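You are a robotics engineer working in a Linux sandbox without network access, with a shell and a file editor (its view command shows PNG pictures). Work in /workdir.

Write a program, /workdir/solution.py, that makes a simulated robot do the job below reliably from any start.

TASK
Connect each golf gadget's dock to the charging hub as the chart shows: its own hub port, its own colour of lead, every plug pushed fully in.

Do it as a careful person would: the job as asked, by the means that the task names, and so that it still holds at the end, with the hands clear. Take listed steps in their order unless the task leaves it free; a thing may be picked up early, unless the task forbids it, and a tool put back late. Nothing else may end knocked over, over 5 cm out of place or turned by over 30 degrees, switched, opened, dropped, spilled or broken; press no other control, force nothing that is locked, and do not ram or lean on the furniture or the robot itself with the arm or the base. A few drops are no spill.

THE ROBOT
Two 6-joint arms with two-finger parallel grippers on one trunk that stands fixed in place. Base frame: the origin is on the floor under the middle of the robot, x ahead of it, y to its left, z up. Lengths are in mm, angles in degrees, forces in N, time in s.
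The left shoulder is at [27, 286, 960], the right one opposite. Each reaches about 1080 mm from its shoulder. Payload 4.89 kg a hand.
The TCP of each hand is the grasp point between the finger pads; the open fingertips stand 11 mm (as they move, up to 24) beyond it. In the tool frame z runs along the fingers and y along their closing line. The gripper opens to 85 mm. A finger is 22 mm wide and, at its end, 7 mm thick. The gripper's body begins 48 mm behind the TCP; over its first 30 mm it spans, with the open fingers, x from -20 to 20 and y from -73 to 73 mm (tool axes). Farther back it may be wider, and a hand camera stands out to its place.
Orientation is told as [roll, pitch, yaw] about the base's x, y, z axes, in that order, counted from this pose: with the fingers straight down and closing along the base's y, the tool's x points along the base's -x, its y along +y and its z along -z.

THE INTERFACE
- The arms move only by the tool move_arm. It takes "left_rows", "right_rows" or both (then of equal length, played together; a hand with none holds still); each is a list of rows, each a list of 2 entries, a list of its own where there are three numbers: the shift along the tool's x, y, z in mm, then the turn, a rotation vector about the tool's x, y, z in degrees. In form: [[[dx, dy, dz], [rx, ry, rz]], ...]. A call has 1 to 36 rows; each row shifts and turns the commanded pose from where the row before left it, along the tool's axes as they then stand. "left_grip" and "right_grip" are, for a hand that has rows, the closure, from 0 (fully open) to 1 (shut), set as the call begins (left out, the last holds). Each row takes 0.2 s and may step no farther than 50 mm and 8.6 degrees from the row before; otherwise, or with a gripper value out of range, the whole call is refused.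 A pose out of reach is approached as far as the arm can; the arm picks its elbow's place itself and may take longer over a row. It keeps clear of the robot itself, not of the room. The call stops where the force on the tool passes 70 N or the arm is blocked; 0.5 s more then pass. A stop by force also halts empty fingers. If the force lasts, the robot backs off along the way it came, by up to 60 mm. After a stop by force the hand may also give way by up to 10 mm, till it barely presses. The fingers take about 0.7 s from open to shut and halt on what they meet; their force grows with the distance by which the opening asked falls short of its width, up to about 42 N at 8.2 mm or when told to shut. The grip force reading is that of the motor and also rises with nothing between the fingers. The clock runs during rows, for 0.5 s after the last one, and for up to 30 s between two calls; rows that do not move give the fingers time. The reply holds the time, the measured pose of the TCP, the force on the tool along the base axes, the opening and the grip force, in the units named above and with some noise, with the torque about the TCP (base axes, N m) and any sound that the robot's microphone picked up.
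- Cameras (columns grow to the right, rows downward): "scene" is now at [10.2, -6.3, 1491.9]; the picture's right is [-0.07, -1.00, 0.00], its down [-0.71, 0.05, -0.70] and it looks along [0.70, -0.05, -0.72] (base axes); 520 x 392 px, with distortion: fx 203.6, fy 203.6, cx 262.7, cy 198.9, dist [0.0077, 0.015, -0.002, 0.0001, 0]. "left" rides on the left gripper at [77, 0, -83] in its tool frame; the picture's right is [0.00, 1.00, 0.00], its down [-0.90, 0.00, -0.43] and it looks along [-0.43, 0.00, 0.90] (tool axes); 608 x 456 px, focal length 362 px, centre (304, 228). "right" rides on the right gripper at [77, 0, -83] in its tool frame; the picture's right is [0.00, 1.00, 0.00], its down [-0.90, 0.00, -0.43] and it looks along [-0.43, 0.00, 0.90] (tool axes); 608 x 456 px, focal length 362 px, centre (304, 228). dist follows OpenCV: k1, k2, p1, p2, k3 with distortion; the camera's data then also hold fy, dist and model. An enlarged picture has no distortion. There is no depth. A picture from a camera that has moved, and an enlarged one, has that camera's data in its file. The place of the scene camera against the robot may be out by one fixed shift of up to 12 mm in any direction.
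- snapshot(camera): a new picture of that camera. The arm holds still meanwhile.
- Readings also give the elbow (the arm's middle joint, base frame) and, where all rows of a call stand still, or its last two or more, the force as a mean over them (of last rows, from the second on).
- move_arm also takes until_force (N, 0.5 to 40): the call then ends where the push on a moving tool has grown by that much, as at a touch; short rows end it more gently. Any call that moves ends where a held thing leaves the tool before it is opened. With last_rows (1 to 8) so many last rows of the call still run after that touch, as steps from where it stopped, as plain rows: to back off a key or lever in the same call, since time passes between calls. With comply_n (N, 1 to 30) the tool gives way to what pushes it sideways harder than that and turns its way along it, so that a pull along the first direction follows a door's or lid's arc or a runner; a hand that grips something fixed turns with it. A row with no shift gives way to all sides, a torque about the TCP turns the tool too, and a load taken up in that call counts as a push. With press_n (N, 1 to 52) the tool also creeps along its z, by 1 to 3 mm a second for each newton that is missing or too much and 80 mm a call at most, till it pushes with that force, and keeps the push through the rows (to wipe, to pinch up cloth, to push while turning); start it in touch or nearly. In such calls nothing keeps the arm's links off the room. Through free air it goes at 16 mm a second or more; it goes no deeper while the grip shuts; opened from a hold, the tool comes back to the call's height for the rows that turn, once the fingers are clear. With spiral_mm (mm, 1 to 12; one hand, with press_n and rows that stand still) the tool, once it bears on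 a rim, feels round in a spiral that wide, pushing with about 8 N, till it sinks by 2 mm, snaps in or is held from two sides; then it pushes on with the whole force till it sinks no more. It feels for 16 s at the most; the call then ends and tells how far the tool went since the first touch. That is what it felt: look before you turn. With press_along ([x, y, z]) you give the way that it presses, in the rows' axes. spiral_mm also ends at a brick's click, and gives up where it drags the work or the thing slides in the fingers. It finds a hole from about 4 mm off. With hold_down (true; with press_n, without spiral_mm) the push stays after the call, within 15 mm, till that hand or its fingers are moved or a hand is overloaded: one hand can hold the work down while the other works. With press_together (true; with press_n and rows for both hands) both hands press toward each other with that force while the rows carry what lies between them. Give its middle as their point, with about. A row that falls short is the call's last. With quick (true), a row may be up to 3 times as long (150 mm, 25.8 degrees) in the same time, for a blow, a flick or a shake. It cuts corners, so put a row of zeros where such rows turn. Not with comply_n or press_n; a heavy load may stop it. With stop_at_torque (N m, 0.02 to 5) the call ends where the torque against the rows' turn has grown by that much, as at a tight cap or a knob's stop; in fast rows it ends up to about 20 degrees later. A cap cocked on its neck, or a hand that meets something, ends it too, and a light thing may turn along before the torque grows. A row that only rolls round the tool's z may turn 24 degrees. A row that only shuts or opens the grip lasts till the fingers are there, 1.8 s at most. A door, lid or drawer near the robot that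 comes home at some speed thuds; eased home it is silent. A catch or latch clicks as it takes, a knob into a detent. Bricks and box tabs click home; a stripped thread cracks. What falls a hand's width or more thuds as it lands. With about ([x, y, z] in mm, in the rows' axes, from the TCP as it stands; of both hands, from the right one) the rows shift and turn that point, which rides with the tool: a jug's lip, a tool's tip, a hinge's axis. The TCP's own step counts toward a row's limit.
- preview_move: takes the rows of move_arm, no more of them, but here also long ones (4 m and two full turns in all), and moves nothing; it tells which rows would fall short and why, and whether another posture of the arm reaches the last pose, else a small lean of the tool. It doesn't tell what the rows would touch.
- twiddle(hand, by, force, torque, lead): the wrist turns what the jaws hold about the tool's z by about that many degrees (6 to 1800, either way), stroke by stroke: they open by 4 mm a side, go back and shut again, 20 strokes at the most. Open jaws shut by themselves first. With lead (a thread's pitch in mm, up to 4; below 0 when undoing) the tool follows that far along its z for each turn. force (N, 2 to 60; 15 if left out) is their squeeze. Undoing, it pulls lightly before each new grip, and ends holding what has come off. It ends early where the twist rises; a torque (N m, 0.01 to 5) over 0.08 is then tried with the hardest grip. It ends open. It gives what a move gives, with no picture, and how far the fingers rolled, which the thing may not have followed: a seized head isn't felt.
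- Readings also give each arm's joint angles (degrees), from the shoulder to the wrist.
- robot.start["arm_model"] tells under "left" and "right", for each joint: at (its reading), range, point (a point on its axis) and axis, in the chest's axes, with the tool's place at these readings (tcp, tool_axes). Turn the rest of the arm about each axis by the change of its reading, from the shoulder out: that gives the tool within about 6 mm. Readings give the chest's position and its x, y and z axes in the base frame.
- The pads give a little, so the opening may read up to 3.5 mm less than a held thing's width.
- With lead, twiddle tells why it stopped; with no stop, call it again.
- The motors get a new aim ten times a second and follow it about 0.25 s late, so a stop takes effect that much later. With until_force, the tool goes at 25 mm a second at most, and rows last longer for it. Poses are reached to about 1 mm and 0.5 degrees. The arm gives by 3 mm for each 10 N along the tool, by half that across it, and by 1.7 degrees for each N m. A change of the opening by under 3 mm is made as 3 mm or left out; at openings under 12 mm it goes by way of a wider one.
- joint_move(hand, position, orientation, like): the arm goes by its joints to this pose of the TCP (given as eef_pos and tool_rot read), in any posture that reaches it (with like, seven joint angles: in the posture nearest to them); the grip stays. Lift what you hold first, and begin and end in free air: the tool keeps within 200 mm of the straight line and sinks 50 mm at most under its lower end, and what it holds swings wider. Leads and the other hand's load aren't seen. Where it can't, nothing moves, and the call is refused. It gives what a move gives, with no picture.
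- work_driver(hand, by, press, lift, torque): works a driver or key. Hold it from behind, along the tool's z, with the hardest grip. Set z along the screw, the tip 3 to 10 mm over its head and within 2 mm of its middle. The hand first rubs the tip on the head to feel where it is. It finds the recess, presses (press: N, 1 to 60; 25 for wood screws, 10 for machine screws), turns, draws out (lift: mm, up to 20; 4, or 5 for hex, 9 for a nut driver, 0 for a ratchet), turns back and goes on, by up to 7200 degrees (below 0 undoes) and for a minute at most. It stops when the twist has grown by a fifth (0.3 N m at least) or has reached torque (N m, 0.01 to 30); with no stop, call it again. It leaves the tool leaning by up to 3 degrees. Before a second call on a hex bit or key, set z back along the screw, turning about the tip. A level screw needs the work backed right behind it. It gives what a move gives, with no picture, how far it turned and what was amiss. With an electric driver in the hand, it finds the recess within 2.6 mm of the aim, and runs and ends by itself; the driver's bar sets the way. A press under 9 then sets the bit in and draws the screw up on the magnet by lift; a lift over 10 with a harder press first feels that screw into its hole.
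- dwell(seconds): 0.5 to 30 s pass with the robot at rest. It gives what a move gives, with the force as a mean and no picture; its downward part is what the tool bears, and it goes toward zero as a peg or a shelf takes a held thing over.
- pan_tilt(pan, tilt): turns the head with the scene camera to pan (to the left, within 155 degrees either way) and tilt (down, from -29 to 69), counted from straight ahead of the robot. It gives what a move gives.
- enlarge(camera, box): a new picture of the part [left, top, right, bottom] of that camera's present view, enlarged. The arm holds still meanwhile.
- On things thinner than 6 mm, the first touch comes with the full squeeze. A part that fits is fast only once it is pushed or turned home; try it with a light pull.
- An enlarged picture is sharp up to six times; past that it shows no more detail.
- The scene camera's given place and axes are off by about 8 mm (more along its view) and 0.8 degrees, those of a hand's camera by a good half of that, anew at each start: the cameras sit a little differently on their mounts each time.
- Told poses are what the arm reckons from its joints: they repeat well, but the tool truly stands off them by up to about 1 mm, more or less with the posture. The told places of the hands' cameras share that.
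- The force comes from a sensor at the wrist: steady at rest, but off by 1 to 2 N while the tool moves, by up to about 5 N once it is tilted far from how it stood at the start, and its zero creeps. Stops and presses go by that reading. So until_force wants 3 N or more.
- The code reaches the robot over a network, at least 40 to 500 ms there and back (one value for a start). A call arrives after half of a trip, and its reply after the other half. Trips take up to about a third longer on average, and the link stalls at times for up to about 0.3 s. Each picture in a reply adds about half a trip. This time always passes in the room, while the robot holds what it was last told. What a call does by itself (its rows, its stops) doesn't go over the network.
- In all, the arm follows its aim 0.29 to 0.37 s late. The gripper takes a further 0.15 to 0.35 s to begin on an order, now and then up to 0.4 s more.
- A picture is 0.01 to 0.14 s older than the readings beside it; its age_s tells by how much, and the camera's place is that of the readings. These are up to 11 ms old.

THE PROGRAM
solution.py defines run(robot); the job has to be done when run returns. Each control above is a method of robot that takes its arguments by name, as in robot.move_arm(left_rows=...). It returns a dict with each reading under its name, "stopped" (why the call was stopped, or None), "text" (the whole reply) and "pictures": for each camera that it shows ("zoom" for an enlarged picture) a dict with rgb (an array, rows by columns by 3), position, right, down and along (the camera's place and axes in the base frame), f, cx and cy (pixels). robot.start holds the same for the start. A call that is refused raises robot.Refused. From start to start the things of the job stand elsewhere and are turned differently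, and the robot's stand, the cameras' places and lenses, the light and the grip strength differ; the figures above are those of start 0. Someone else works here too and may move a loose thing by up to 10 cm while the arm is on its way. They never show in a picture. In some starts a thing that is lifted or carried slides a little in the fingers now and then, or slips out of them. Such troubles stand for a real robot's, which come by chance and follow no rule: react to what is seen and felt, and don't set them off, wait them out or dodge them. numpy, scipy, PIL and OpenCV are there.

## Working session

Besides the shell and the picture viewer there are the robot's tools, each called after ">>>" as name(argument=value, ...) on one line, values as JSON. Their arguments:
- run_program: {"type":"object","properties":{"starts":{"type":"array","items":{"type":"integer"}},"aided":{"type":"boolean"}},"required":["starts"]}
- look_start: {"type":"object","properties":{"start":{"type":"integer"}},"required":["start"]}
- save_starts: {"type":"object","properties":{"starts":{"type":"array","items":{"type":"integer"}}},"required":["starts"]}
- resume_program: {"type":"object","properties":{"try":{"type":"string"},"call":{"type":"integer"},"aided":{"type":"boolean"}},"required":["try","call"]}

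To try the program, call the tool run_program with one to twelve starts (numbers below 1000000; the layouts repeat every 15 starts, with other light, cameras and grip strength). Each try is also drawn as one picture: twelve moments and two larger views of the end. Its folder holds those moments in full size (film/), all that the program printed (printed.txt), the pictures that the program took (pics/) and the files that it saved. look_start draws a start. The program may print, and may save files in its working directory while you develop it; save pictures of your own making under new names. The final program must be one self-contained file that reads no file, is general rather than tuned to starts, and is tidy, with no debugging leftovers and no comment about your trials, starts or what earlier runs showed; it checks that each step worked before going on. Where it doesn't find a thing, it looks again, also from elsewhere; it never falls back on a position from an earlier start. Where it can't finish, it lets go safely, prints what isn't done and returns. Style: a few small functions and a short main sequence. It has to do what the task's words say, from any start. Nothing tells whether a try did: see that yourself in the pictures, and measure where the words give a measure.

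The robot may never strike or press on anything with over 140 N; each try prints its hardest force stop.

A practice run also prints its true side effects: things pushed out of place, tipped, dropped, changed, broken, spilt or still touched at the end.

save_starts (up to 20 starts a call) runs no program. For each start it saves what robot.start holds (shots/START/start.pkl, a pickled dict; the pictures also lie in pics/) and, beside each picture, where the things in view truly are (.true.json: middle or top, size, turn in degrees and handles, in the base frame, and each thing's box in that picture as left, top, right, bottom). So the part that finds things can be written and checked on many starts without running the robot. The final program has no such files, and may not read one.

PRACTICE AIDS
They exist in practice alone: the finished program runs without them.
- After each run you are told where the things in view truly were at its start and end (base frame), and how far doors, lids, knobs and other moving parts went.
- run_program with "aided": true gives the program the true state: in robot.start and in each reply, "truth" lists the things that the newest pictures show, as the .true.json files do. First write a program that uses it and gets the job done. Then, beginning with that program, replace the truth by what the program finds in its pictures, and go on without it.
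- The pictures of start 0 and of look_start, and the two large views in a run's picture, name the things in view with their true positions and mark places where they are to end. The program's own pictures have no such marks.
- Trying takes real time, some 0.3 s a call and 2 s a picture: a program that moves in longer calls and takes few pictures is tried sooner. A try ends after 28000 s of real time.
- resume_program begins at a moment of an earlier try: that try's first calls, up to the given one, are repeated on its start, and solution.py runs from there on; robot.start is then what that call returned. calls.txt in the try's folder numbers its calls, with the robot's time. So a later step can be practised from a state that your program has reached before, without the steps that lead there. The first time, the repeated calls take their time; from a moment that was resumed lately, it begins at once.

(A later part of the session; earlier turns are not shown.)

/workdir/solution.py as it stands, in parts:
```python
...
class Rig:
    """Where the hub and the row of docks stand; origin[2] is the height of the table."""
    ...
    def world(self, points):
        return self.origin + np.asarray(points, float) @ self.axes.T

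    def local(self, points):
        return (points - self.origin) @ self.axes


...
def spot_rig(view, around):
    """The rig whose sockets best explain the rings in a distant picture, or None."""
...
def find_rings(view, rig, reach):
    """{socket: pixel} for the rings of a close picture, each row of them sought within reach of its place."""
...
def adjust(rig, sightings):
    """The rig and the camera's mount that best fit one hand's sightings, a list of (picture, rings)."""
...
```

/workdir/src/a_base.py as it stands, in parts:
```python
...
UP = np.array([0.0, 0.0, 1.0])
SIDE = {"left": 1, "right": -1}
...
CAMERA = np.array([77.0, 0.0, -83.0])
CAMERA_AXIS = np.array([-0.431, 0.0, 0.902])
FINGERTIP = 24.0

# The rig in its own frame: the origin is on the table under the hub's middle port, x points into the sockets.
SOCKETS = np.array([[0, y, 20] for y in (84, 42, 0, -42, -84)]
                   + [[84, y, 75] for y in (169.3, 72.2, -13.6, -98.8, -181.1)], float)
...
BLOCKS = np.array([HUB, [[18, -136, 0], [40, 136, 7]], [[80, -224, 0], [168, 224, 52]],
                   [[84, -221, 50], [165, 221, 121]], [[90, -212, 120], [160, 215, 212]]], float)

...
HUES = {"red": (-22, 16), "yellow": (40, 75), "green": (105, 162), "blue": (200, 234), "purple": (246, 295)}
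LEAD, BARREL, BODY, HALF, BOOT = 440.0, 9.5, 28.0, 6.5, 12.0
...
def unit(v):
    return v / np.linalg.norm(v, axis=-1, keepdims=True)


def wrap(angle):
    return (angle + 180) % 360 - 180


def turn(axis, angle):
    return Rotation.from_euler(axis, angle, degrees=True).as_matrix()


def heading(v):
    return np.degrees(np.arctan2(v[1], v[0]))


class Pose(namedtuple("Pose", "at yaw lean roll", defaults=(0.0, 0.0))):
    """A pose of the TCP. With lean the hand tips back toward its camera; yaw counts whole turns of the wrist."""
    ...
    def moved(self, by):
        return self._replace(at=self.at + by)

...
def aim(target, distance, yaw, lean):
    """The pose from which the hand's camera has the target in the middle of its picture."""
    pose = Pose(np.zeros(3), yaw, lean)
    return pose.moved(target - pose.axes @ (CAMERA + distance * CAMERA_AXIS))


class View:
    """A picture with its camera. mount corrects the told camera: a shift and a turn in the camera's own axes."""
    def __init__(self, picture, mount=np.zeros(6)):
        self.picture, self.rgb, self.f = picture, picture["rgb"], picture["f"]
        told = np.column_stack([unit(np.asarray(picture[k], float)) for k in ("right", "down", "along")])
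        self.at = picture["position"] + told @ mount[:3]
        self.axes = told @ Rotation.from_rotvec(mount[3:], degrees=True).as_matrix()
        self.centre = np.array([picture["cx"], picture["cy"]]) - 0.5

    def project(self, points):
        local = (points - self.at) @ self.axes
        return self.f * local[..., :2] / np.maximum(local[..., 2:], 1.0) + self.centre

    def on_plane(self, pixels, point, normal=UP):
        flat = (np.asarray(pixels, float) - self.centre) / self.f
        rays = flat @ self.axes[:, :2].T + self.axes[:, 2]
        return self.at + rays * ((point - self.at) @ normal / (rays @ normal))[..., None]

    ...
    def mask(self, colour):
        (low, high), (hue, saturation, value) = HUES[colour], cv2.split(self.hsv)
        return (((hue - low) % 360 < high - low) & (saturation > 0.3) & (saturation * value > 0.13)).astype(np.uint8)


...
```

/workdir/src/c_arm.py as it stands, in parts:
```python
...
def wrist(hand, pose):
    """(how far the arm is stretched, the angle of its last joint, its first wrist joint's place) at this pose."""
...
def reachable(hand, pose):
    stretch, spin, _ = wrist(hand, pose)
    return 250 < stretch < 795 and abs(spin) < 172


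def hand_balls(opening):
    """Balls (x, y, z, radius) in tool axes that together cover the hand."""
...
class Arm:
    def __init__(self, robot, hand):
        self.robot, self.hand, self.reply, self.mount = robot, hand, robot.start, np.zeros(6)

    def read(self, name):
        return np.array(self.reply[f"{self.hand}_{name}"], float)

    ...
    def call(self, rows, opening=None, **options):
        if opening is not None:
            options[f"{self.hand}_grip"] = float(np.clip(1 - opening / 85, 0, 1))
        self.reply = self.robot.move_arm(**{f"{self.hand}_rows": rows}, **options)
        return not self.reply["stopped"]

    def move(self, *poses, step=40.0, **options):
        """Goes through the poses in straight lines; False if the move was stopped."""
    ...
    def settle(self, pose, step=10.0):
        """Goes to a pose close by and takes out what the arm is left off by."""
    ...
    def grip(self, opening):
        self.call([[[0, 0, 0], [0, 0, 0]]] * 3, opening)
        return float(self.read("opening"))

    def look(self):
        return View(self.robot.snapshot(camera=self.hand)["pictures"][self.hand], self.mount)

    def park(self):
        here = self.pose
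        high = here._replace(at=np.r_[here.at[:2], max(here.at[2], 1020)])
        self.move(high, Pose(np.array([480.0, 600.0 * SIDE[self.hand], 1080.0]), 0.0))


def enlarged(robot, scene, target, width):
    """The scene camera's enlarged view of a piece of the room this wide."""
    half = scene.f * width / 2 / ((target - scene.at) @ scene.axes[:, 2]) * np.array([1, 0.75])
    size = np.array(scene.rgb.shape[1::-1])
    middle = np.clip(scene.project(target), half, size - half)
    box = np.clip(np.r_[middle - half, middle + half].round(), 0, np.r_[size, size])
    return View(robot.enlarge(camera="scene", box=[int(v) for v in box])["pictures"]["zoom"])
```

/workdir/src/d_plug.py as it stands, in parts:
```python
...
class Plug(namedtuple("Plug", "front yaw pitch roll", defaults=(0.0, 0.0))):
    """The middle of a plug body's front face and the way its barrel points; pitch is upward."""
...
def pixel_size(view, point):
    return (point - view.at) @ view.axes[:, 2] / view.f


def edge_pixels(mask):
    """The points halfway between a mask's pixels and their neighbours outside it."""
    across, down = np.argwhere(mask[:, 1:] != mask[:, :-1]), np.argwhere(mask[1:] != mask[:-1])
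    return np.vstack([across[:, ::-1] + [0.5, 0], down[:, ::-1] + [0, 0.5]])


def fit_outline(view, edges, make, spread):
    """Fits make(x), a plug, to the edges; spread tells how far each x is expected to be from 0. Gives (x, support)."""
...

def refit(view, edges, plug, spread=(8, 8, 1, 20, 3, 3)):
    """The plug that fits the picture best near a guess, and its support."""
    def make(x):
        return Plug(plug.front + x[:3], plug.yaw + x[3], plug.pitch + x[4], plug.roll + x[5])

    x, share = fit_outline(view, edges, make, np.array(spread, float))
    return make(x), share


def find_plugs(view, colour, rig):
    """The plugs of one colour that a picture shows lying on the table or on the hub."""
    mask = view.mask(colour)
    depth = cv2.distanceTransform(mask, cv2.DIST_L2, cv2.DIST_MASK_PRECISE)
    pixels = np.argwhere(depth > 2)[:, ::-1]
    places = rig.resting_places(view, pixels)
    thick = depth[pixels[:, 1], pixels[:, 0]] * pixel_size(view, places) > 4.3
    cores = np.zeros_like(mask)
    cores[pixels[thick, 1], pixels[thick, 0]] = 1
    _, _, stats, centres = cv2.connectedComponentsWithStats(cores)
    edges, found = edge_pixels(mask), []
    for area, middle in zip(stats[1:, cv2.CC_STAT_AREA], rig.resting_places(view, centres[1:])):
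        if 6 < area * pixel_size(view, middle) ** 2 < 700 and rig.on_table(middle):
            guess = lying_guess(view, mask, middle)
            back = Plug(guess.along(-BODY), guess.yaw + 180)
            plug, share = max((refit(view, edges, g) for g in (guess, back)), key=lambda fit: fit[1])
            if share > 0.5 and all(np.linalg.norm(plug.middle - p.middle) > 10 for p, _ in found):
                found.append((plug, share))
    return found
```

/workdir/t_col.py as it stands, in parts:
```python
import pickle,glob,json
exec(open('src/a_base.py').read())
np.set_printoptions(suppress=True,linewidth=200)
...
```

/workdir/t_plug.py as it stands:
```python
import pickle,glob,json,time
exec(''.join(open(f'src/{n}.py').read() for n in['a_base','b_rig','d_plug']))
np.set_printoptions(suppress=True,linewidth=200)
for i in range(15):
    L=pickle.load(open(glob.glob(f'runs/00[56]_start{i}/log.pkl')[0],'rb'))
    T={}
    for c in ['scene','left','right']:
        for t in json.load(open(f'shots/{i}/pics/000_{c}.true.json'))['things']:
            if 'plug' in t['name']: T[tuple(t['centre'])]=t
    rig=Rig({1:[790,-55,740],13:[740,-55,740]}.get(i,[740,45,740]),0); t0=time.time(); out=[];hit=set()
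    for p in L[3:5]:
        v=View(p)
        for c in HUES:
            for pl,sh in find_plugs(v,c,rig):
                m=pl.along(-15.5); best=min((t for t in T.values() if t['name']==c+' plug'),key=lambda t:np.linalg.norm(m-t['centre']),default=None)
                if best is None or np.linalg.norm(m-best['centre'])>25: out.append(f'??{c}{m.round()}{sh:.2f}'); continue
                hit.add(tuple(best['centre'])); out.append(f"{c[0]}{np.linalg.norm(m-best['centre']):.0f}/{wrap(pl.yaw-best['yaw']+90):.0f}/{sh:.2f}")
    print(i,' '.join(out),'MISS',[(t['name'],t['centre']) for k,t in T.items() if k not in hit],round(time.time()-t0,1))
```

View /workdir/v/ch.png

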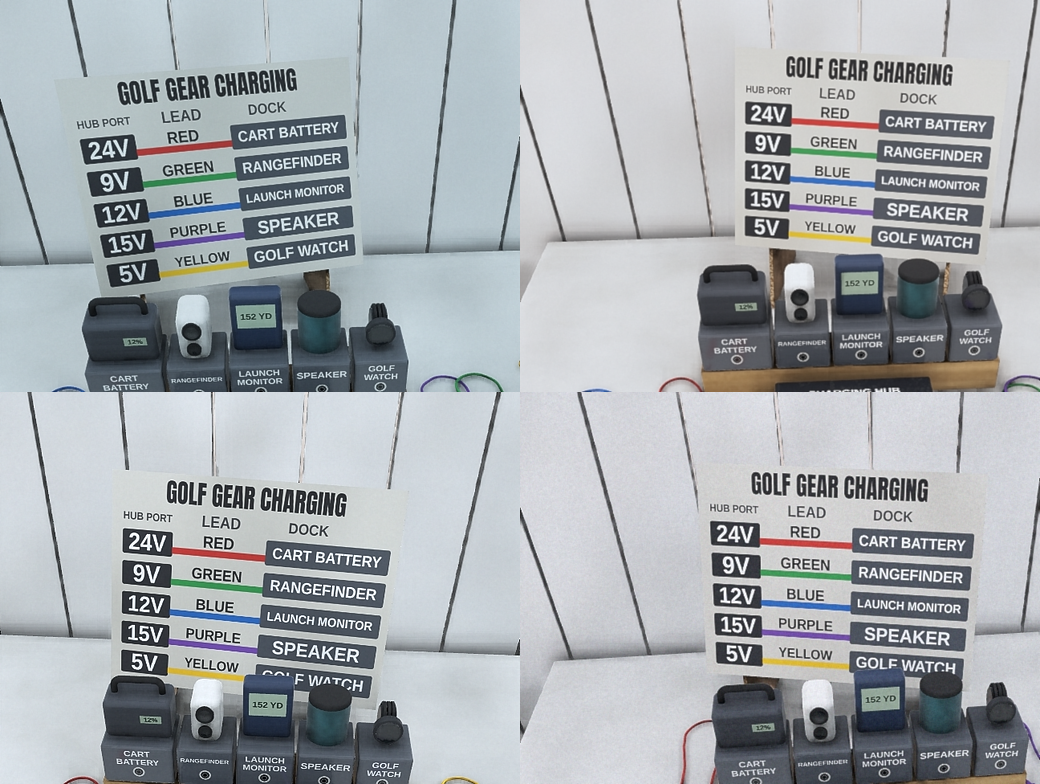

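```bash
cd /workdir && python3 - <<'E'
import re
s=open('src/a_base.py').read()
s=s.replace("""[[84, -221, 50], [165, 221, 121]], [[90, -212, 120], [160, 215, 212]]], float)""","""[[84, -221, 50], [165, 221, 121]], [[90, -212, 120], [160, 215, 212]],
                   [[255, -380, 0], [450, 380, 450]]], float)""")
s=s.replace("""        self.picture, self.rgb, self.f = picture, picture["rgb"], picture["f"]
""","""        self.picture, self.rgb, self.f = picture, picture["rgb"], picture["f"]
""")
open('src/a_base.py','w').write(s)

s=open('src/c_arm.py').read()
s=s[:s.index("    def look(self):")]+'''    def look(self):
        return View(self.robot.snapshot(camera=self.hand)["pictures"][self.hand], self.mount)

    def zoom(self, target, width):
        """The camera's enlarged view of a piece this wide about the target."""
        pose, whole = self.pose, self.robot.start["pictures"][self.hand]
        along, right = pose.axes @ CAMERA_AXIS, pose.axes[:, 1]
        whole = dict(whole, position=pose.at + pose.axes @ CAMERA, right=right, down=np.cross(along, right), along=along)
        return View(enlarged(self.robot, self.hand, View(whole, self.mount), target, width), self.mount)

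    def fly(self, goal, **options):
        """Goes to a pose by way of a height that clears everything on the table."""
        here = self.pose
        height = max(self.rig.origin[2] + CRUISE, min(here.at[2], goal.at[2]))
        ends = [end.moved(max(height - end.at[2], 0) * UP) for end in (here, goal)]
        return self.move(*ends, goal, **options)

    def park(self):
        self.fly(Pose(self.rig.world([-80, 370 * SIDE[self.hand], 320]), self.rig.yaw), opening=85)


def enlarged(robot, camera, view, target, width):
    """An enlarged picture of the piece of a camera's view that is this wide about the target."""
    size = np.array(view.rgb.shape[1::-1])
    half = size * min(width / pixel_size(view, target) / size[0], 1) / 2
    middle = np.clip(view.project(target), half, size - half)
    box = np.r_[middle - half, middle + half].round()
    return robot.enlarge(camera=camera, box=[int(v) for v in box])["pictures"]["zoom"]


def clearance(arm, pose, opening):
    """How far the hand at this pose stays from the hub, the docks, the gadgets and the chart."""
    balls = hand_balls(opening)
    centres = arm.rig.local(np.vstack([pose.at + balls[:, :3] @ pose.axes.T, wrist(arm.hand, pose)[2]]))
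    apart = np.maximum(np.maximum(BLOCKS[:, :1] - centres, centres - BLOCKS[:, 1:]), 0)
    return (np.linalg.norm(apart, axis=2) - np.r_[balls[:, 3], 64]).min()


def possible(arm, pose, opening=2 * HALF, margin=3.0):
    own_side = SIDE[arm.hand] * arm.rig.local(pose.at)[1] > -130
    return own_side and reachable(arm.hand, pose) and clearance(arm, pose, opening) > margin


'''
s=s.replace('''        self.robot, self.hand, self.reply, self.mount = robot, hand, robot.start, np.zeros(6)
''','''        self.robot, self.hand, self.reply = robot, hand, robot.start
        self.rig, self.mount = None, np.zeros(6)
''')
open('src/c_arm.py','w').write(s)
s=open('src/a_base.py').read()
s=s.replace("FINGERTIP = 24.0\n","FINGERTIP = 24.0\nCRUISE, GAPE = 260.0, 27.0\n")
open('src/a_base.py','w').write(s)
s=open('src/d_plug.py').read()
s=s.replace("spread=(8, 8, 1, 20, 3, 3)","spread=(8, 8, 0.5, 20, 2, 2)").replace("if share > 0.5 and all(","if share > 0.66 and abs(plug.middle[2] - middle[2]) < 8 and all(")
open('src/d_plug.py','w').write(s)
E
cat > src/e_hold.py <<'E'
# ---------------------------------------------------------------- holding plugs

class Hold(namedtuple("Hold", "arm front lean roll back")):
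    """How a plug sits in a hand: its front in tool axes, the hand's lean and roll that make it level, and
    back, 0 if its barrel points away from the camera and 180 if toward it."""

    @classmethod
    def planned(cls, arm, lean, roll, back, rise):
        """The hold got on a lying plug with the fingertips this far above its rest."""
        axes = Pose(np.zeros(3), 0, lean, roll).axes
        tips = rise - HALF + abs(11 * np.sin(np.radians(lean))) + abs(19 * np.sin(np.radians(roll)))
        front = np.array([PINCH * np.cos(np.radians(back)), 0, -tips]) @ axes + [0, 0, FINGERTIP]
        return cls(arm, front, lean, roll, back)

    def pose(self, front, yaw):
        """The hand's pose that puts the plug's front here, with the barrel level and along yaw."""
        pose = Pose(np.zeros(3), yaw - self.back, self.lean, self.roll)
        return pose.moved(front - pose.axes @ self.front)

    def windings(self, front, yaw):
        """The same for either way round that the wrist can go there."""
        poses = [self.pose(front, self.back + wrap(yaw - self.back) + turns) for turns in (0, -360, 360)]
        return [pose for pose in poses if abs(pose.yaw) < 230]

    @property
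    def plug(self):
        pose = self.arm.pose
        pitch = (pose.lean - self.lean) * np.cos(np.radians(self.back))
        return Plug(pose.at + pose.axes @ self.front, pose.yaw + self.back, pitch)

    def suits(self, socket):
        rig = self.arm.rig
        return not (self.back or self.roll) and possible(self.arm, self.pose(rig.sockets[socket], rig.yaw), margin=0.5)


def hold_options():
    """(cost, skew, lean, roll, back), the handiest first; skew is how far the closing fingers have to turn the plug."""
    options = product((0, -12, 12, -22, 22), (10, 0, 20, 28, 40, -15), (0, -12, 12), (0, 180))
    return sorted((abs(skew) + abs(lean - 10) / 3 + 2 * abs(roll), skew, lean, roll, back) for skew, lean, roll, back in options)


def plan_grasp(arms, plug, socket, rise, direct):
    """(cost, hold, pose) of the handiest grasp; a direct one has to suit the socket as well."""
    for (cost, skew, lean, roll, back), arm in product(hold_options(), arms):
        hold = Hold.planned(arm, lean, roll, back, rise)
        if direct and not (0 <= lean < 30 and hold.suits(socket)):
            continue
        front = plug.along(-PINCH) + PINCH * turn("z", plug.yaw + skew)[:, 0]
        for pose in hold.windings(front, plug.yaw + skew):
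            if possible(arm, pose, GAPE) and reachable(arm.hand, pose.moved(CRUISE * UP)):
                return cost, hold, pose
    return None


def inspect(hold, colour):
    """The hold as the hand's camera shows it, or None if the fingers have no such plug."""
    arm, expected = hold.arm, hold.plug
    if abs(arm.read("opening") - 2 * HALF) > 2:
        return None
    view = arm.zoom(expected.middle, 75)

    def make(x):
        return Plug(expected.front + expected.axes @ x[:3], expected.yaw + x[3], expected.pitch + x[4])

    x, share = fit_outline(view, edge_pixels(view.mask(colour)), make, np.array([3, 0.7, 1, 1, 3]))
    dbg("   inspect", colour, x, round(share, 2)); note("inspect", view, colour, expected, arm.pose)
    if share < 0.6:
        return None
    pose = arm.pose
    return hold._replace(front=(make(x).front - pose.at) @ pose.axes, lean=hold.lean - x[4] * np.cos(np.radians(hold.back)))


def let_go(arm):
    arm.grip(GAPE)
    arm.move(arm.pose.moved(50 * UP), until_force=15)


def push_home(hold, socket):
    """Pushes the held plug into the socket before it; True once it is all the way in."""
    arm, rig = hold.arm, hold.arm.rig

    def gap():
        return (rig.sockets[socket] - hold.plug.front) @ rig.inward

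    arm.settle(hold.pose(rig.sockets[socket] - 14 * rig.inward, rig.yaw))
    arm.move(hold.pose(rig.sockets[socket] + 4 * rig.inward, rig.yaw), step=1.2, until_force=6)
    heard = arm.reply["text"]
    dbg("   touch gap", gap())
    if gap() > BARREL + 3:
        return False
    along = (rig.inward @ arm.pose.axes).tolist()
    if gap() > BARREL - 2:
        arm.call(STILL, press_n=12, press_along=along, spiral_mm=5)
        heard += arm.reply["text"]
        dbg("   spiral gap", gap())
    for force in (22, 34, 48):
        if gap() > BARREL - 2:
            return False
        arm.call(STILL * 2, press_n=force, press_along=along)
        heard += arm.reply["text"]
        dbg("   press gap", gap(), "snap" in heard, rig.local(hold.plug.front) - SOCKETS[socket])
        if "snap" in heard:
            return True
    return False


E
cat > src/f_job.py <<'E'
# ---------------------------------------------------------------- the job

class Table:
    """What the hands' cameras last showed of the leads."""

    def __init__(self, arms):
        self.arms, self.views, self.failed = arms, {}, []

    def free_plugs(self, colour):
        """The loose plugs of a colour, sought from more and more places."""
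        for x, y in ((-80, 370), (-120, 180), (0, 470), (-190, 330)):
            found = []
            for arm in self.arms:
                arm.fly(Pose(arm.rig.world([x, y * SIDE[arm.hand], 320]), arm.rig.yaw), opening=85)
                view = self.views[arm.hand] = arm.look()
                found += find_plugs(view, colour, arm.rig)
                arm.park()
            rig = self.arms[0].rig
            found = [(plug, share) for plug, share in found if not in_front_of_socket(rig, plug)]
            if found:
                return found
        return []

    def clutter(self, own):
        """A search tree of the places on the table where other leads than this one lie."""
        points = [np.zeros((1, 3))]
        for arm in self.arms:
            view = self.views[arm.hand]
            pixels = np.argwhere(sum(view.mask(colour) for colour in HUES if colour != own))[:, ::-1]
            places = view.on_plane(pixels, arm.rig.world([0, 0, 3]))
            points.append(places[SIDE[arm.hand] * arm.rig.local(places)[:, 1] > -30])
        return cKDTree(np.vstack(points)[:, :2])

    def choose(self, colour, socket):
        """(plug, hold, pose) for the loose plug of a colour that is best to take, or None."""
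        choices = []
        for plug, share in self.free_plugs(colour):
            room = self.clutter(colour).query(plug.along(np.array([-4, -14, -24]))[:, :2])[0].min()
            failures = sum(np.linalg.norm(plug.middle - place) < 15 for place in self.failed)
            rise = 5.0 if room < 18 or failures % 2 else 1.5
            trouble = 60 * failures + 6 * max(22 - room, 0) + 150 * (1 - share)
            for direct in (True, False):
                plan = plan_grasp(self.arms, plug, socket, rise, direct)
                if plan:
                    choices.append((trouble + plan[0] + 80 * (not direct), plug, rise, direct))
                    break
        dbg(" choices", [(round(c[0]), self.arms[0].rig.local(c[1].middle).round().tolist(), round(c[1].yaw), c[2], c[3]) for c in choices])
        return min(choices, key=lambda choice: choice[0])[1:] if choices else None

    def clear_spots(self, colour, origin, wished, rig):
        """Plugs lying clear of the other leads and pointing away from origin, best first."""
        clutter, spots = self.clutter(colour), []
        for x, y in product(range(-110, 180, 10), range(-500, 501, 10)):
            middle = rig.world([x, y, HALF])
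            distance, yaw = np.linalg.norm((middle - origin)[:2]), heading(middle - origin)
            if wished - 110 < distance < wished + 25 and (x < -20 or abs(y) > 300):
                spots.append((abs(distance - wished) / 12 + max(230 - abs(y), 0) / 3 + abs(x + 70) / 20,
                              Plug(middle + turn("z", yaw)[:, 0] * BODY / 2, yaw)))
        room = clutter.query([plug.along(np.arange(-50, 11, 10))[:, :2] for _, plug in spots])[0].min(axis=1)
        return [spots[k][1] for k in np.argsort([cost for cost, _ in spots] - np.minimum(room, 45))]


def in_front_of_socket(rig, plug):
    x, y, z = rig.local(plug.front)
    return abs(wrap(plug.yaw - rig.yaw)) < 25 and abs(y) < 190 and x > -25


def take(table, colour, socket):
    """Takes a loose plug of this colour by a hold that suits the socket if there is one. Gives the hold or None."""
    choice = table.choose(colour, socket)
    if not choice:
        return None
    plug, rise, direct = choice
    _, hold, pose = plan_grasp(table.arms, plug, socket, rise, direct)
    arm = hold.arm
    dbg(" take", arm.hand, pose.at, np.array(pose[1:]), hold.back)
    arm.fly(pose.moved(80 * UP), opening=GAPE)
    view = arm.zoom(plug.middle, 130)
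    plug, share = refit(view, edge_pixels(view.mask(colour)), plug)
    dbg("   hover", plug.front, np.array(plug[1:]), round(share, 2)); note("hover", view, colour, plug, arm.pose)
    plan = plan_grasp([arm], plug, socket, rise, direct) if share > 0.6 else None
    if not plan:
        return None
    _, hold, goal = plan
    if abs(goal.yaw - pose.yaw) > 30 or abs(goal.lean - pose.lean) > 12:
        arm.fly(goal.moved(80 * UP))
    arm.move(goal.moved(70 * UP), goal.moved(25 * UP))
    arm.settle(goal.moved(20 * UP))
    if arm.move(goal, step=3, until_force=8) or arm.pose.at[2] < goal.at[2] + 2:
        arm.grip(0)
        hold = inspect(hold, colour)
        if hold:
            return hold
    table.failed.append(plug.middle)
    let_go(arm)
    return None


def carry(hold, *poses):
    """Moves with the plug, stopping if its cord snags; False if it did or the plug is gone."""
    return hold.arm.move(*poses, step=20, until_force=12) and hold.arm.read("opening") > HALF


def hang(hold, spot, yaw):
    """Lifts the whole lead clear of the table, so that its other plug hangs just over this spot."""
    arm = hold.arm
    start = arm.pose
    top = hold.pose(spot.middle + (LEAD + 15) * UP + 85 * turn("z", yaw)[:, 0], yaw)
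    top = top._replace(yaw=wrap(top.yaw))
    return carry(hold, start.moved((CRUISE - 20) * UP), top) and arm.call(STILL * 3)


def connect(table, colour, socket, partner, anchored):
    """One try at putting a plug of this colour into the socket; partner is the lead's other socket."""
    hold = take(table, colour, socket)
    if not hold:
        return False
    arm, rig = hold.arm, hold.arm.rig
    side = SIDE[arm.hand]

    def handy(spot, target):
        return side * rig.local(spot.middle)[1] > -100 and plan_grasp(table.arms, spot, target, 1.5, True)

    if not hold.suits(socket):
        origin = rig.sockets[partner] - 70 * rig.inward if anchored else rig.world([60, side * 520, 0])
        rest, pose = next((spot, pose) for spot in table.clear_spots(colour, origin, 300, rig) if handy(spot, socket)
                          for pose in hold.windings(spot.front, spot.yaw) if possible(arm, pose))
        dbg(" rest", rig.local(rest.middle), rest.yaw)
        if anchored:
            good = carry(hold, arm.pose.moved(70 * UP), pose.moved(70 * UP))
        else:
            far = next(spot for spot in table.clear_spots(colour, rest.middle, 340, rig) if side * rig.local(spot.middle)[1] > 300)
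            dbg(" far", rig.local(far.middle), far.yaw)
            good = hang(hold, far, rest.yaw) and carry(hold, pose.moved(60 * UP))
        if good:
            arm.move(pose, step=8, until_force=6)
        let_go(arm)
        return False
    before = hold.pose(rig.sockets[socket] - 20 * rig.inward, rig.yaw)
    lane = hold.pose(rig.world([-35, SOCKETS[socket, 1], 105]), rig.yaw)
    if anchored:
        start = arm.pose
        toward = unit((rig.sockets[partner] - start.at) * [1, 1, 0])
        good = carry(hold, start.moved(30 * UP + 15 * toward), start.moved(90 * UP + 60 * toward), lane)
    else:
        far = next(spot for spot in table.clear_spots(colour, rig.sockets[socket] - 70 * rig.inward, 340, rig) if handy(spot, partner))
        dbg(" far", rig.local(far.middle), far.yaw)
        good = hang(hold, far, rig.yaw); film(arm.robot)
        good = good and carry(hold, lane)
    good = good and carry(hold, before)
    hold = good and inspect(hold, colour)
    if hold and hold.suits(socket) and push_home(hold, socket):
        let_go(arm)
        return True
    dbg(" FAILED")
    arm.move(arm.pose.moved(-25 * rig.inward))
    let_go(arm)
    return False


def survey(robot, arms):
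    """Finds the rig, then lets each hand measure it and its own camera's mount from several sides."""
    ahead = np.array([800.0, 0, 800])
    for arm in arms:
        arm.rig = Rig([650, 0, 750], 0)
        arm.fly(Pose(np.array([480.0, 600.0 * SIDE[arm.hand], 1080.0]), 0.0))
    scene = View(robot.start["pictures"]["scene"])
    rig = spot_rig(View(enlarged(robot, "scene", scene, ahead, 800)), ahead)
    for arm in arms:
        s, sightings = SIDE[arm.hand], []
        for distance, yaw, lean, y in ((300, 0, 22, 0), (240, -35, 30, 40), (240, 35, 30, -20), (230, 0, 0, 0),
                                       (210, 0, 42, 50), (200, 0, 20, -50)):
            arm.move(aim(rig.world([20, s * y, 25]), distance, rig.yaw + s * yaw, lean))
            view = arm.look()
            rig = rig if sightings else spot_rig(view, rig.world([40, 0, 50]))
            sightings.append((view.picture, find_rings(view, rig, 12)))
            rig, arm.mount = adjust(rig, sightings)
        arm.rig = rig
        dbg(rig.origin, rig.yaw, arm.mount)
        arm.park()


def run(robot):
    arms = [Arm(robot, hand) for hand in SIDE]
    survey(robot, arms)
    table = Table(arms)
    wiring = {"red": (2, 5), "yellow": (3, 9), "blue": (4, 7), "purple": (1, 8), "green": (0, 6)}
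    for colour, (port, dock) in wiring.items():
        for socket, partner in ((port, dock), (dock, port)):
            for attempt in range(4):
                dbg("==", colour, socket, attempt)
                done = connect(table, colour, socket, partner, socket == dock)
                for arm in arms:
                    arm.park()
                if done:
                    break
            else:
                print("not done", colour, socket)
                return
        film(robot)
E
python3 - <<'E'
s=open('src/a_base.py').read()
s=s.replace("CRUISE, GAPE = 260.0, 27.0\n","CRUISE, GAPE, PINCH = 260.0, 27.0, 15.5\nSTILL = [[[0, 0, 0], [0, 0, 0]]] * 3\n")
open('src/a_base.py','w').write(s)
s=open('src/c_arm.py').read()
s=s.replace("self.call([[[0, 0, 0], [0, 0, 0]]] * 3, opening)","self.call(STILL, opening)")
s=s.replace('''        here = self.pose
        height = max(self.rig''','''        here = self.pose
        if np.linalg.norm(here.at - goal.at) < 6 and np.abs(np.subtract(here[1:], goal[1:])).max() < 2:
            return True
        height = max(self.rig''')
open('src/c_arm.py','w').write(s)
E
cat > dbg.py <<'E'


# ---- development wrapper
import pickle as _pk, time as _time, traceback as _tb
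_LOG = open("debug.txt", "w"); _NOTES = open("notes.pkl", "wb"); _P = [None]
def dbg(*a):
    print(*[np.round(x, 1).tolist() if isinstance(x, (np.ndarray, float, np.floating)) else x for x in a], file=_LOG, flush=True)
def note(kind, view, colour, plug, pose):
    pic = {k: v for k, v in view.picture.items() if k != "rgb"}
    truth = _P[0].truth
    truth = [t for t in (truth["things"] if isinstance(truth, dict) else truth or []) if t["name"] == colour + " plug"]
    _pk.dump(dict(kind=kind, n=_P[0].n, png=cv2.imencode(".png", view.rgb)[1], pic=pic, at=view.at, axes=view.axes, colour=colour, plug=tuple(plug), pose=tuple(pose), truth=truth), _NOTES); _NOTES.flush()
    for t in truth:
        if np.linalg.norm(plug.middle - t["centre"]) < 20: dbg("      truth", t["centre"], wrap(t["yaw"] - 90), t.get("tilt"), "mine", plug.along(-15.5), wrap(plug.yaw))
def film(robot, at=(720, 0, 880), w=1100):
    enlarged(robot, "scene", View(robot.start["pictures"]["scene"]), np.array(at, float), w)
class _Proxy:
    def __init__(s, r): s._r = r; s.start = r.start; s.Refused = r.Refused; s.n = 0; s.truth = r.start.get("truth"); _P[0] = s
    def __getattr__(s, name):
        f = getattr(s._r, name)
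        def g(**k):
            out = f(**k); s.n += 1
            if out.get("truth") is not None and out.get("pictures"): s.truth = out["truth"]
            if name == "move_arm":
                h = "left" if "left_rows" in k else "right"
                extra = [l for l in out["text"].split("\n") if l and not l.startswith(("left_", "right_", "chest", "head", "time_s", "left joints", "right joints"))]
                dbg(f"  #{s.n} t={out['time_s']:.0f}", h[0], len(k[h + '_rows']), " ".join(f"{a[-7:]}={np.round(b, 2).tolist()}" for a, b in k.items() if not a.endswith(("rows", "along"))), out[h + "_eef_pos"], out[h + "_tool_rot"], "F", out[h + "_wrist_force"], "w", out[h + "_opening"], ("STOP " + str(out["stopped"])[:60]) if out["stopped"] else "", extra or "")
            else:
                dbg(f"  #{s.n}", name, k)
            return out
        return g
_run = run
def run(robot):
    t = _time.time()
    try: _run(_Proxy(robot))
    except Exception: dbg(_tb.format_exc()); print(_tb.format_exc()[-300:])
    dbg("real", _time.time() - t, "cpu", _time.process_time())
E
cat > build.sh <<'E'
cd /workdir && cat src/[a-z]_*.py dbg.py > solution.py && python3 -c "import ast;ast.parse(open('solution.py').read())" && wc -l solution.py
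E
sh build.sh; python3 t_plug.py | cut -c1-200
cat > t_plan.py <<'E'
import pickle,glob,json,time
exec(''.join(open(f).read() for f in sorted(glob.glob('src/[a-z]_*.py'))))
class R: start={}
for i in range(15):
    T={}
    for c in ['scene','left','right']:
        for t in json.load(open(f'shots/{i}/pics/000_{c}.true.json'))['things']:
            if 'plug' in t['name']: T[tuple(t['centre'])]=t
    arms=[Arm(R,h) for h in SIDE]
    for a in arms: a.rig=Rig({1:[790,-55,740],13:[740,-55,740]}.get(i,[740,45,740]),0)
    out=[];t0=time.time()
    for t in sorted(T.values(),key=lambda t:t['name']):
        h=t['yaw']-90; p=Plug(np.array(t['centre'])+15.5*turn('z',h)[:,0],h)
        so={"red":2,"yellow":3,"blue":4,"purple":1,"green":0}[t['name'].split()[0]]
        d=plan_grasp(arms,p,so,1.5,True); r=d or plan_grasp(arms,p,so,1.5,False)
        out.append(t['name'][0]+(':D' if d else ':r' if r else ':NONE')+(f"{r[0]:.0f}" if r else ''))
    print(i,' '.join(out),round(time.time()-t0,1))
E
python3 t_plan.py
```

```text
801 solution.py
0 r5/1/0.97 r4/1/0.98 b4/-0/0.99 b5/1/0.97 ??yellow[ 787. -446.  751.]0.97 y3/2/0.98 g5/-1/0.98 g6/-3/0.98 p6/4/0.98 p5/6/0.98 MISS [] 2.6
1 r4/0/0.95 r4/2/0.95 b2/0/0.99 b3/1/0.99 y5/3/0.98 y5/1/0.99 g5/-1/0.97 g5/-4/0.97 p5/0/0.99 p6/3/0.99 MISS [] 2.7
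2 r6/2/0.99 r7/-1/0.99 b5/1/0.97 b6/3/0.99 y4/1/0.94 y4/0/0.99 g2/0/0.99 g2/-1/1.00 p2/-1/0.99 p2/-1/0.99 MISS [] 3.0
3 r7/1/0.95 r7/-1/0.97 b2/-1/0.99 b3/-1/0.99 y7/1/0.93 y9/1/0.99 g9/1/0.96 g8/2/0.98 p8/2/1.00 p9/2/1.00 MISS [] 2.7
4 r1/0/0.98 r4/3/0.97 ??blue[798. 428. 744.]0.97 ??blue[818. 385. 743.]0.98 y9/4/0.97 y8/2/0.98 g7/0/0.99 g6/2/0.96 p7/2/0.99 p6/-0/0.83 MISS [] 2.8
5 r9/0/0.97 r10/1/0.99 b9/-1/0.97 b9/-1/0.97 y2/2/0.97 y3/1/0.97 g4/5/0.97 g3/-0/0.99 p4/5/0.98 p4/8/0.97 MISS [] 2.9
6 r4/1/0.99 r3/2/0.99 b5/3/0.98 b5/1/0.96 y6/1/0.97 y7/-1/0.90 g8/-0/0.99 g9/-0/0.99 p12/5/0.99 p10/1/0.99 MISS [] 2.7
7 r2/-0/0.89 r4/3/0.98 b3/-0/0.98 b4/0/0.97 y10/1/0.97 y11/2/0.99 g9/1/1.00 g9/2/0.99 p11/3/0.90 p10/3/0.93 MISS [] 2.8
8 r7/3/0.97 r8/1/0.99 b9/-3/0.97 b9/-1/0.98 y6/1/0.89 y6/4/0.99 g2/1/0.99 g2/0/0.99 p11/-1/0.96 p11/-5/0.92 MISS [] 2.0
9 r2/1/0.95 r2/2/0.97 b5/-3/0.98 b5/-3/0.98 y5/4/0.97 y8/13/0.97 g5/0/0.99 g6/1/0.98 p5/-1/0.97 p5/-1/0.98 MISS [] 1.3
10 r7/1/0.98 r7/1/0.97 b6/1/0.96 b6/-1/0.97 y6/-3/0.98 y7/-7/0.97 g11/0/0.91 g12/0/0.95 p6/3/0.94 p7/3/0.95 MISS [] 1.4
11 r4/-3/0.99 r4/1/0.98 b4/0/0.98 b4/3/0.95 y5/-1/0.94 y2/-1/0.96 g1/0/0.99 g1/0/0.99 p2/3/0.96 p2/2/0.94 MISS [] 1.3
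12 r7/1/0.98 r7/4/0.98 b8/0/0.99 b8/-1/0.98 y5/-1/0.97 y4/1/0.98 g1/-0/1.00 g2/-1/1.00 p4/6/0.91 p3/4/0.97 MISS [] 1.7
13 r6/3/0.96 r7/-0/0.95 b8/-0/0.99 b7/1/0.97 y10/5/0.92 y11/1/0.89 g8/1/0.99 g10/1/0.98 p15/1/0.98 p16/-2/0.98 MISS [] 1.8
14 r5/0/0.99 r4/1/0.98 b4/1/0.97 b6/3/0.99 y6/2/0.97 y5/-0/0.93 g2/-0/1.00 g2/-0/0.99 p7/12/0.96 MISS [('purple plug', [770.0, -184.0, 746.0])] 1.9
0 b:D0 b:D0 g:D0 g:D0 p:D0 p:D12 r:D0 r:D0 y:D0 0.0
1 b:D0 b:D0 g:D0 g:D0 p:D12 p:D12 r:D12 r:D3 y:D0 y:D0 0.0
2 b:D12 b:D0 g:D0 g:D0 p:D0 p:D0 r:D12 r:D15 y:D0 y:D0 0.0
3 b:D0 b:D12 g:D3 g:D0 p:D0 p:D0 r:D0 r:D0 y:D15 y:D15 0.0
4 g:D12 g:D12 p:r6 p:D3 r:D0 r:D0 y:D0 y:D0 0.1
5 b:D0 b:D0 g:D12 g:D12 p:r0 p:D25 r:D0 r:D0 y:D0 y:D0 0.1
6 b:D3 b:D12 g:D0 g:D0 p:r0 p:D12 r:D12 r:D0 y:D0 y:D0 0.1
7 b:D12 b:D12 g:D0 g:D0 p:D0 p:D0 r:D12 r:D0 y:D0 y:D0 0.0
8 b:D0 b:D0 g:D0 g:D0 p:r10 p:r0 r:D15 r:D15 y:D0 y:D0 0.1
9 b:D0 b:D0 g:D0 g:D0 p:D12 p:D12 r:D0 r:D0 y:D0 y:D0 0.0
10 b:D0 b:D0 g:D15 g:D15 p:r15 p:r0 r:D12 r:D12 y:D0 y:D0 0.1
11 b:D3 b:D3 g:D0 g:D0 p:r32 p:D3 r:D15 r:NONE y:D12 y:D12 0.2
12 b:D0 b:D12 g:D0 g:D0 p:D3 p:D0 r:D12 r:r0 y:D0 y:D0 0.1
13 b:D0 b:D12 g:D12 g:D12 p:r32 p:D3 r:D15 r:r56 y:D0 y:D0 0.3
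14 b:D12 b:D12 g:D0 g:D0 p:r0 p:D25 r:D12 r:D12 y:D12 y:D0 0.1
```

>>> run_program(starts=[0,2,5,9], aided=true)

```text
start 0: the program ran to its end; ended at 273 s after 138 calls; force stops 0; side effects: none; picture: runs/010_start0/film.png
truly, at the start (base frame, mm): red lead middle [758.0, 269.0, 742.0]; red plug middle [657.0, 326.0, 746.0], turned -108.0 degrees; red plug middle [643.0, 281.0, 746.0], turned -108.0 degrees; green lead middle [854.0, -318.0, 744.0]; green plug middle [737.0, -331.0, 746.0], turned -71.0 degrees; green plug middle [739.0, -369.0, 746.0], turned -70.0 degrees; blue lead middle [862.0, 345.0, 743.0]; blue plug middle [754.0, 404.0, 746.0], turned -108.0 degrees; blue plug middle [740.0, 360.0, 746.0], turned -108.0 degrees; purple lead middle [853.0, -251.0, 743.0]; purple plug middle [735.0, -220.0, 746.0], turned -94.0 degrees; purple plug middle [731.0, -267.0, 746.0], turned -94.0 degrees; yellow lead middle [911.0, -439.0, 743.0]; yellow plug middle [802.0, -495.0, 746.0], turned -74.0 degrees
truly, at the end (base frame, mm): red lead middle [646.0, 128.0, 745.0]; red plug middle [724.0, 44.0, 761.0], turned 89.0 degrees; red plug middle [789.0, 206.0, 746.0], turned 111.0 degrees; green lead middle [854.0, -318.0, 744.0]; green plug middle [737.0, -331.0, 746.0], turned -71.0 degrees; green plug middle [739.0, -369.0, 746.0], turned -70.0 degrees; blue lead middle [862.0, 345.0, 743.0]; blue plug middle [754.0, 404.0, 746.0], turned -108.0 degrees; blue plug middle [740.0, 360.0, 746.0], turned -108.0 degrees; purple lead middle [853.0, -251.0, 743.0]; purple plug middle [735.0, -220.0, 746.0], turned -94.0 degrees; purple plug middle [731.0, -267.0, 746.0], turned -94.0 degrees; yellow lead middle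 [911.0, -439.0, 743.0]; yellow plug middle [789.0, -450.0, 746.0], turned -74.0 degrees; yellow plug middle [802.0, -495.0, 746.0], turned -74.0 degrees
not done red 5

start 2: the program ran to its end; ended at 803 s after 314 calls; force stops 0; side effects: none; picture: runs/010_start2/film.png
truly, at the start (base frame, mm): red lead middle [867.0, 326.0, 743.0]; red plug middle [748.0, 353.0, 746.0], turned -92.0 degrees; red plug middle [746.0, 306.0, 746.0], turned -92.0 degrees; green lead middle [769.0, -371.0, 743.0]; green plug middle [678.0, -288.0, 746.0], turned -121.0 degrees; green plug middle [654.0, -328.0, 746.0], turned -121.0 degrees; blue lead middle [783.0, 403.0, 743.0]; blue plug middle [663.0, 386.0, 746.0], turned -74.0 degrees; blue plug middle [676.0, 341.0, 746.0], turned -74.0 degrees; purple lead middle [828.0, -257.0, 743.0]; purple plug middle [740.0, -172.0, 746.0], turned -123.0 degrees; purple plug middle [715.0, -212.0, 746.0], turned -123.0 degrees; yellow lead middle [809.0, -516.0, 743.0]; yellow plug middle [717.0, -436.0, 746.0], turned -120.0 degrees; yellow plug middle [693.0, -476.0, 746.0], turned -120.0 degrees
truly, at the end (base frame, mm): red lead middle [686.0, 152.0, 767.0]; red plug middle [809.0, 213.0, 816.0], turned 91.0 degrees; red plug middle [724.0, 44.0, 762.0], turned 89.0 degrees; green lead middle [769.0, -371.0, 743.0]; green plug middle [678.0, -288.0, 746.0], turned -121.0 degrees; green plug middle [654.0, -328.0, 746.0], turned -121.0 degrees; blue lead middle [627.0, 9.0, 751.0]; blue plug middle [725.0, -40.0, 762.0], turned -21.0 degrees; blue plug middle [750.0, 33.0, 800.0], turned 89.0 degrees; purple lead middle [828.0, -257.0, 743.0]; purple plug middle [740.0, -172.0, 746.0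], turned -123.0 degrees; purple plug middle [715.0, -212.0, 746.0], turned -123.0 degrees; yellow lead middle [674.0, -98.0, 775.0]; yellow plug middle [810.0, -139.0, 816.0], turned 90.0 degrees; yellow plug middle [724.0, 2.0, 762.0], turned -168.0 degrees
not done blue 7

start 5: the program ran to its end; ended at 380 s after 149 calls; force stops 0; side effects: none; picture: runs/010_start5/film.png
truly, at the start (base frame, mm): red lead middle [773.0, 408.0, 743.0]; red plug middle [655.0, 377.0, 746.0], turned -63.0 degrees; red plug middle [674.0, 334.0, 746.0], turned -64.0 degrees; green lead middle [776.0, -226.0, 746.0]; green plug middle [654.0, -198.0, 746.0], turned -84.0 degrees; green plug middle [659.0, -245.0, 746.0], turned -84.0 degrees; blue lead middle [834.0, 430.0, 744.0]; blue plug middle [733.0, 489.0, 746.0], turned -106.0 degrees; blue plug middle [706.0, 444.0, 747.0], turned -105.0 degrees; purple lead middle [852.0, -220.0, 743.0]; purple plug middle [782.0, -120.0, 746.0], turned -100.0 degrees; purple plug middle [774.0, -166.0, 746.0], turned -100.0 degrees; yellow lead middle [766.0, -268.0, 743.0]; yellow plug middle [656.0, -323.0, 746.0], turned -53.0 degrees; yellow plug middle [685.0, -360.0, 746.0], turned -53.0 degrees
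truly, at the end (base frame, mm): red lead middle [673.0, 158.0, 769.0]; red plug middle [810.0, 213.0, 816.0], turned -102.0 degrees; green lead middle [776.0, -226.0, 745.0]; green plug middle [654.0, -198.0, 746.0], turned -84.0 degrees; green plug middle [658.0, -244.0, 746.0], turned -84.0 degrees; blue lead middle [833.0, 426.0, 743.0]; blue plug middle [733.0, 489.0, 746.0], turned -106.0 degrees; blue plug middle [706.0, 443.0, 746.0], turned -107.0 degrees; purple lead middle [852.0, -220.0, 743.0]; purple plug middle [782.0, -120.0, 746.0], turned -100.0 degrees; purple plug middle [774.0, -166.0, 746.0], turned -100.0 degrees; yellow lead middle [593.0, -94.0, 741.0]; yellow plug middle [640.0, -266.0, 746.0], turned 29.0 degrees; yellow plug middle [725.0, 2.0, 762.0], turned 90.0 degrees
not done yellow 9

start 9: the program ran to its end; ended at 584 s after 242 calls; force stops 0; side effects: none; picture: runs/010_start9/film.png
truly, at the start (base frame, mm): red lead middle [782.0, 280.0, 743.0]; red plug middle [668.0, 246.0, 746.0], turned -70.0 degrees; red plug middle [685.0, 202.0, 746.0], turned -70.0 degrees; green lead middle [761.0, -206.0, 743.0]; green plug middle [649.0, -245.0, 746.0], turned -58.0 degrees; green plug middle [675.0, -285.0, 746.0], turned -58.0 degrees; blue lead middle [879.0, 408.0, 743.0]; blue plug middle [770.0, 464.0, 746.0], turned -106.0 degrees; blue plug middle [756.0, 419.0, 746.0], turned -106.0 degrees; purple lead middle [775.0, -205.0, 745.0]; purple plug middle [660.0, -152.0, 746.0], turned -84.0 degrees; purple plug middle [665.0, -199.0, 747.0], turned -84.0 degrees; yellow lead middle [881.0, -362.0, 743.0]; yellow plug middle [769.0, -411.0, 746.0], turned -55.0 degrees; yellow plug middle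 [796.0, -450.0, 746.0], turned -55.0 degrees
truly, at the end (base frame, mm): red lead middle [669.0, 161.0, 766.0]; red plug middle [810.0, 213.0, 816.0], turned -90.0 degrees; red plug middle [723.0, 44.0, 761.0], turned 90.0 degrees; green lead middle [760.0, -206.0, 743.0]; green plug middle [649.0, -245.0, 746.0], turned -58.0 degrees; green plug middle [674.0, -283.0, 746.0], turned -57.0 degrees; blue lead middle [643.0, 36.0, 761.0]; blue plug middle [769.0, 23.0, 802.0], turned -110.0 degrees; blue plug middle [725.0, -40.0, 761.0], turned 90.0 degrees; purple lead middle [775.0, -205.0, 745.0]; purple plug middle [660.0, -152.0, 746.0], turned -84.0 degrees; purple plug middle [665.0, -199.0, 747.0], turned -84.0 degrees; yellow lead middle [668.0, -102.0, 768.0]; yellow plug middle [725.0, 2.0, 761.0], turned 90.0 degrees; yellow plug middle [810.0, -139.0, 816.0], turned -90.0 degrees
not done blue 7
```

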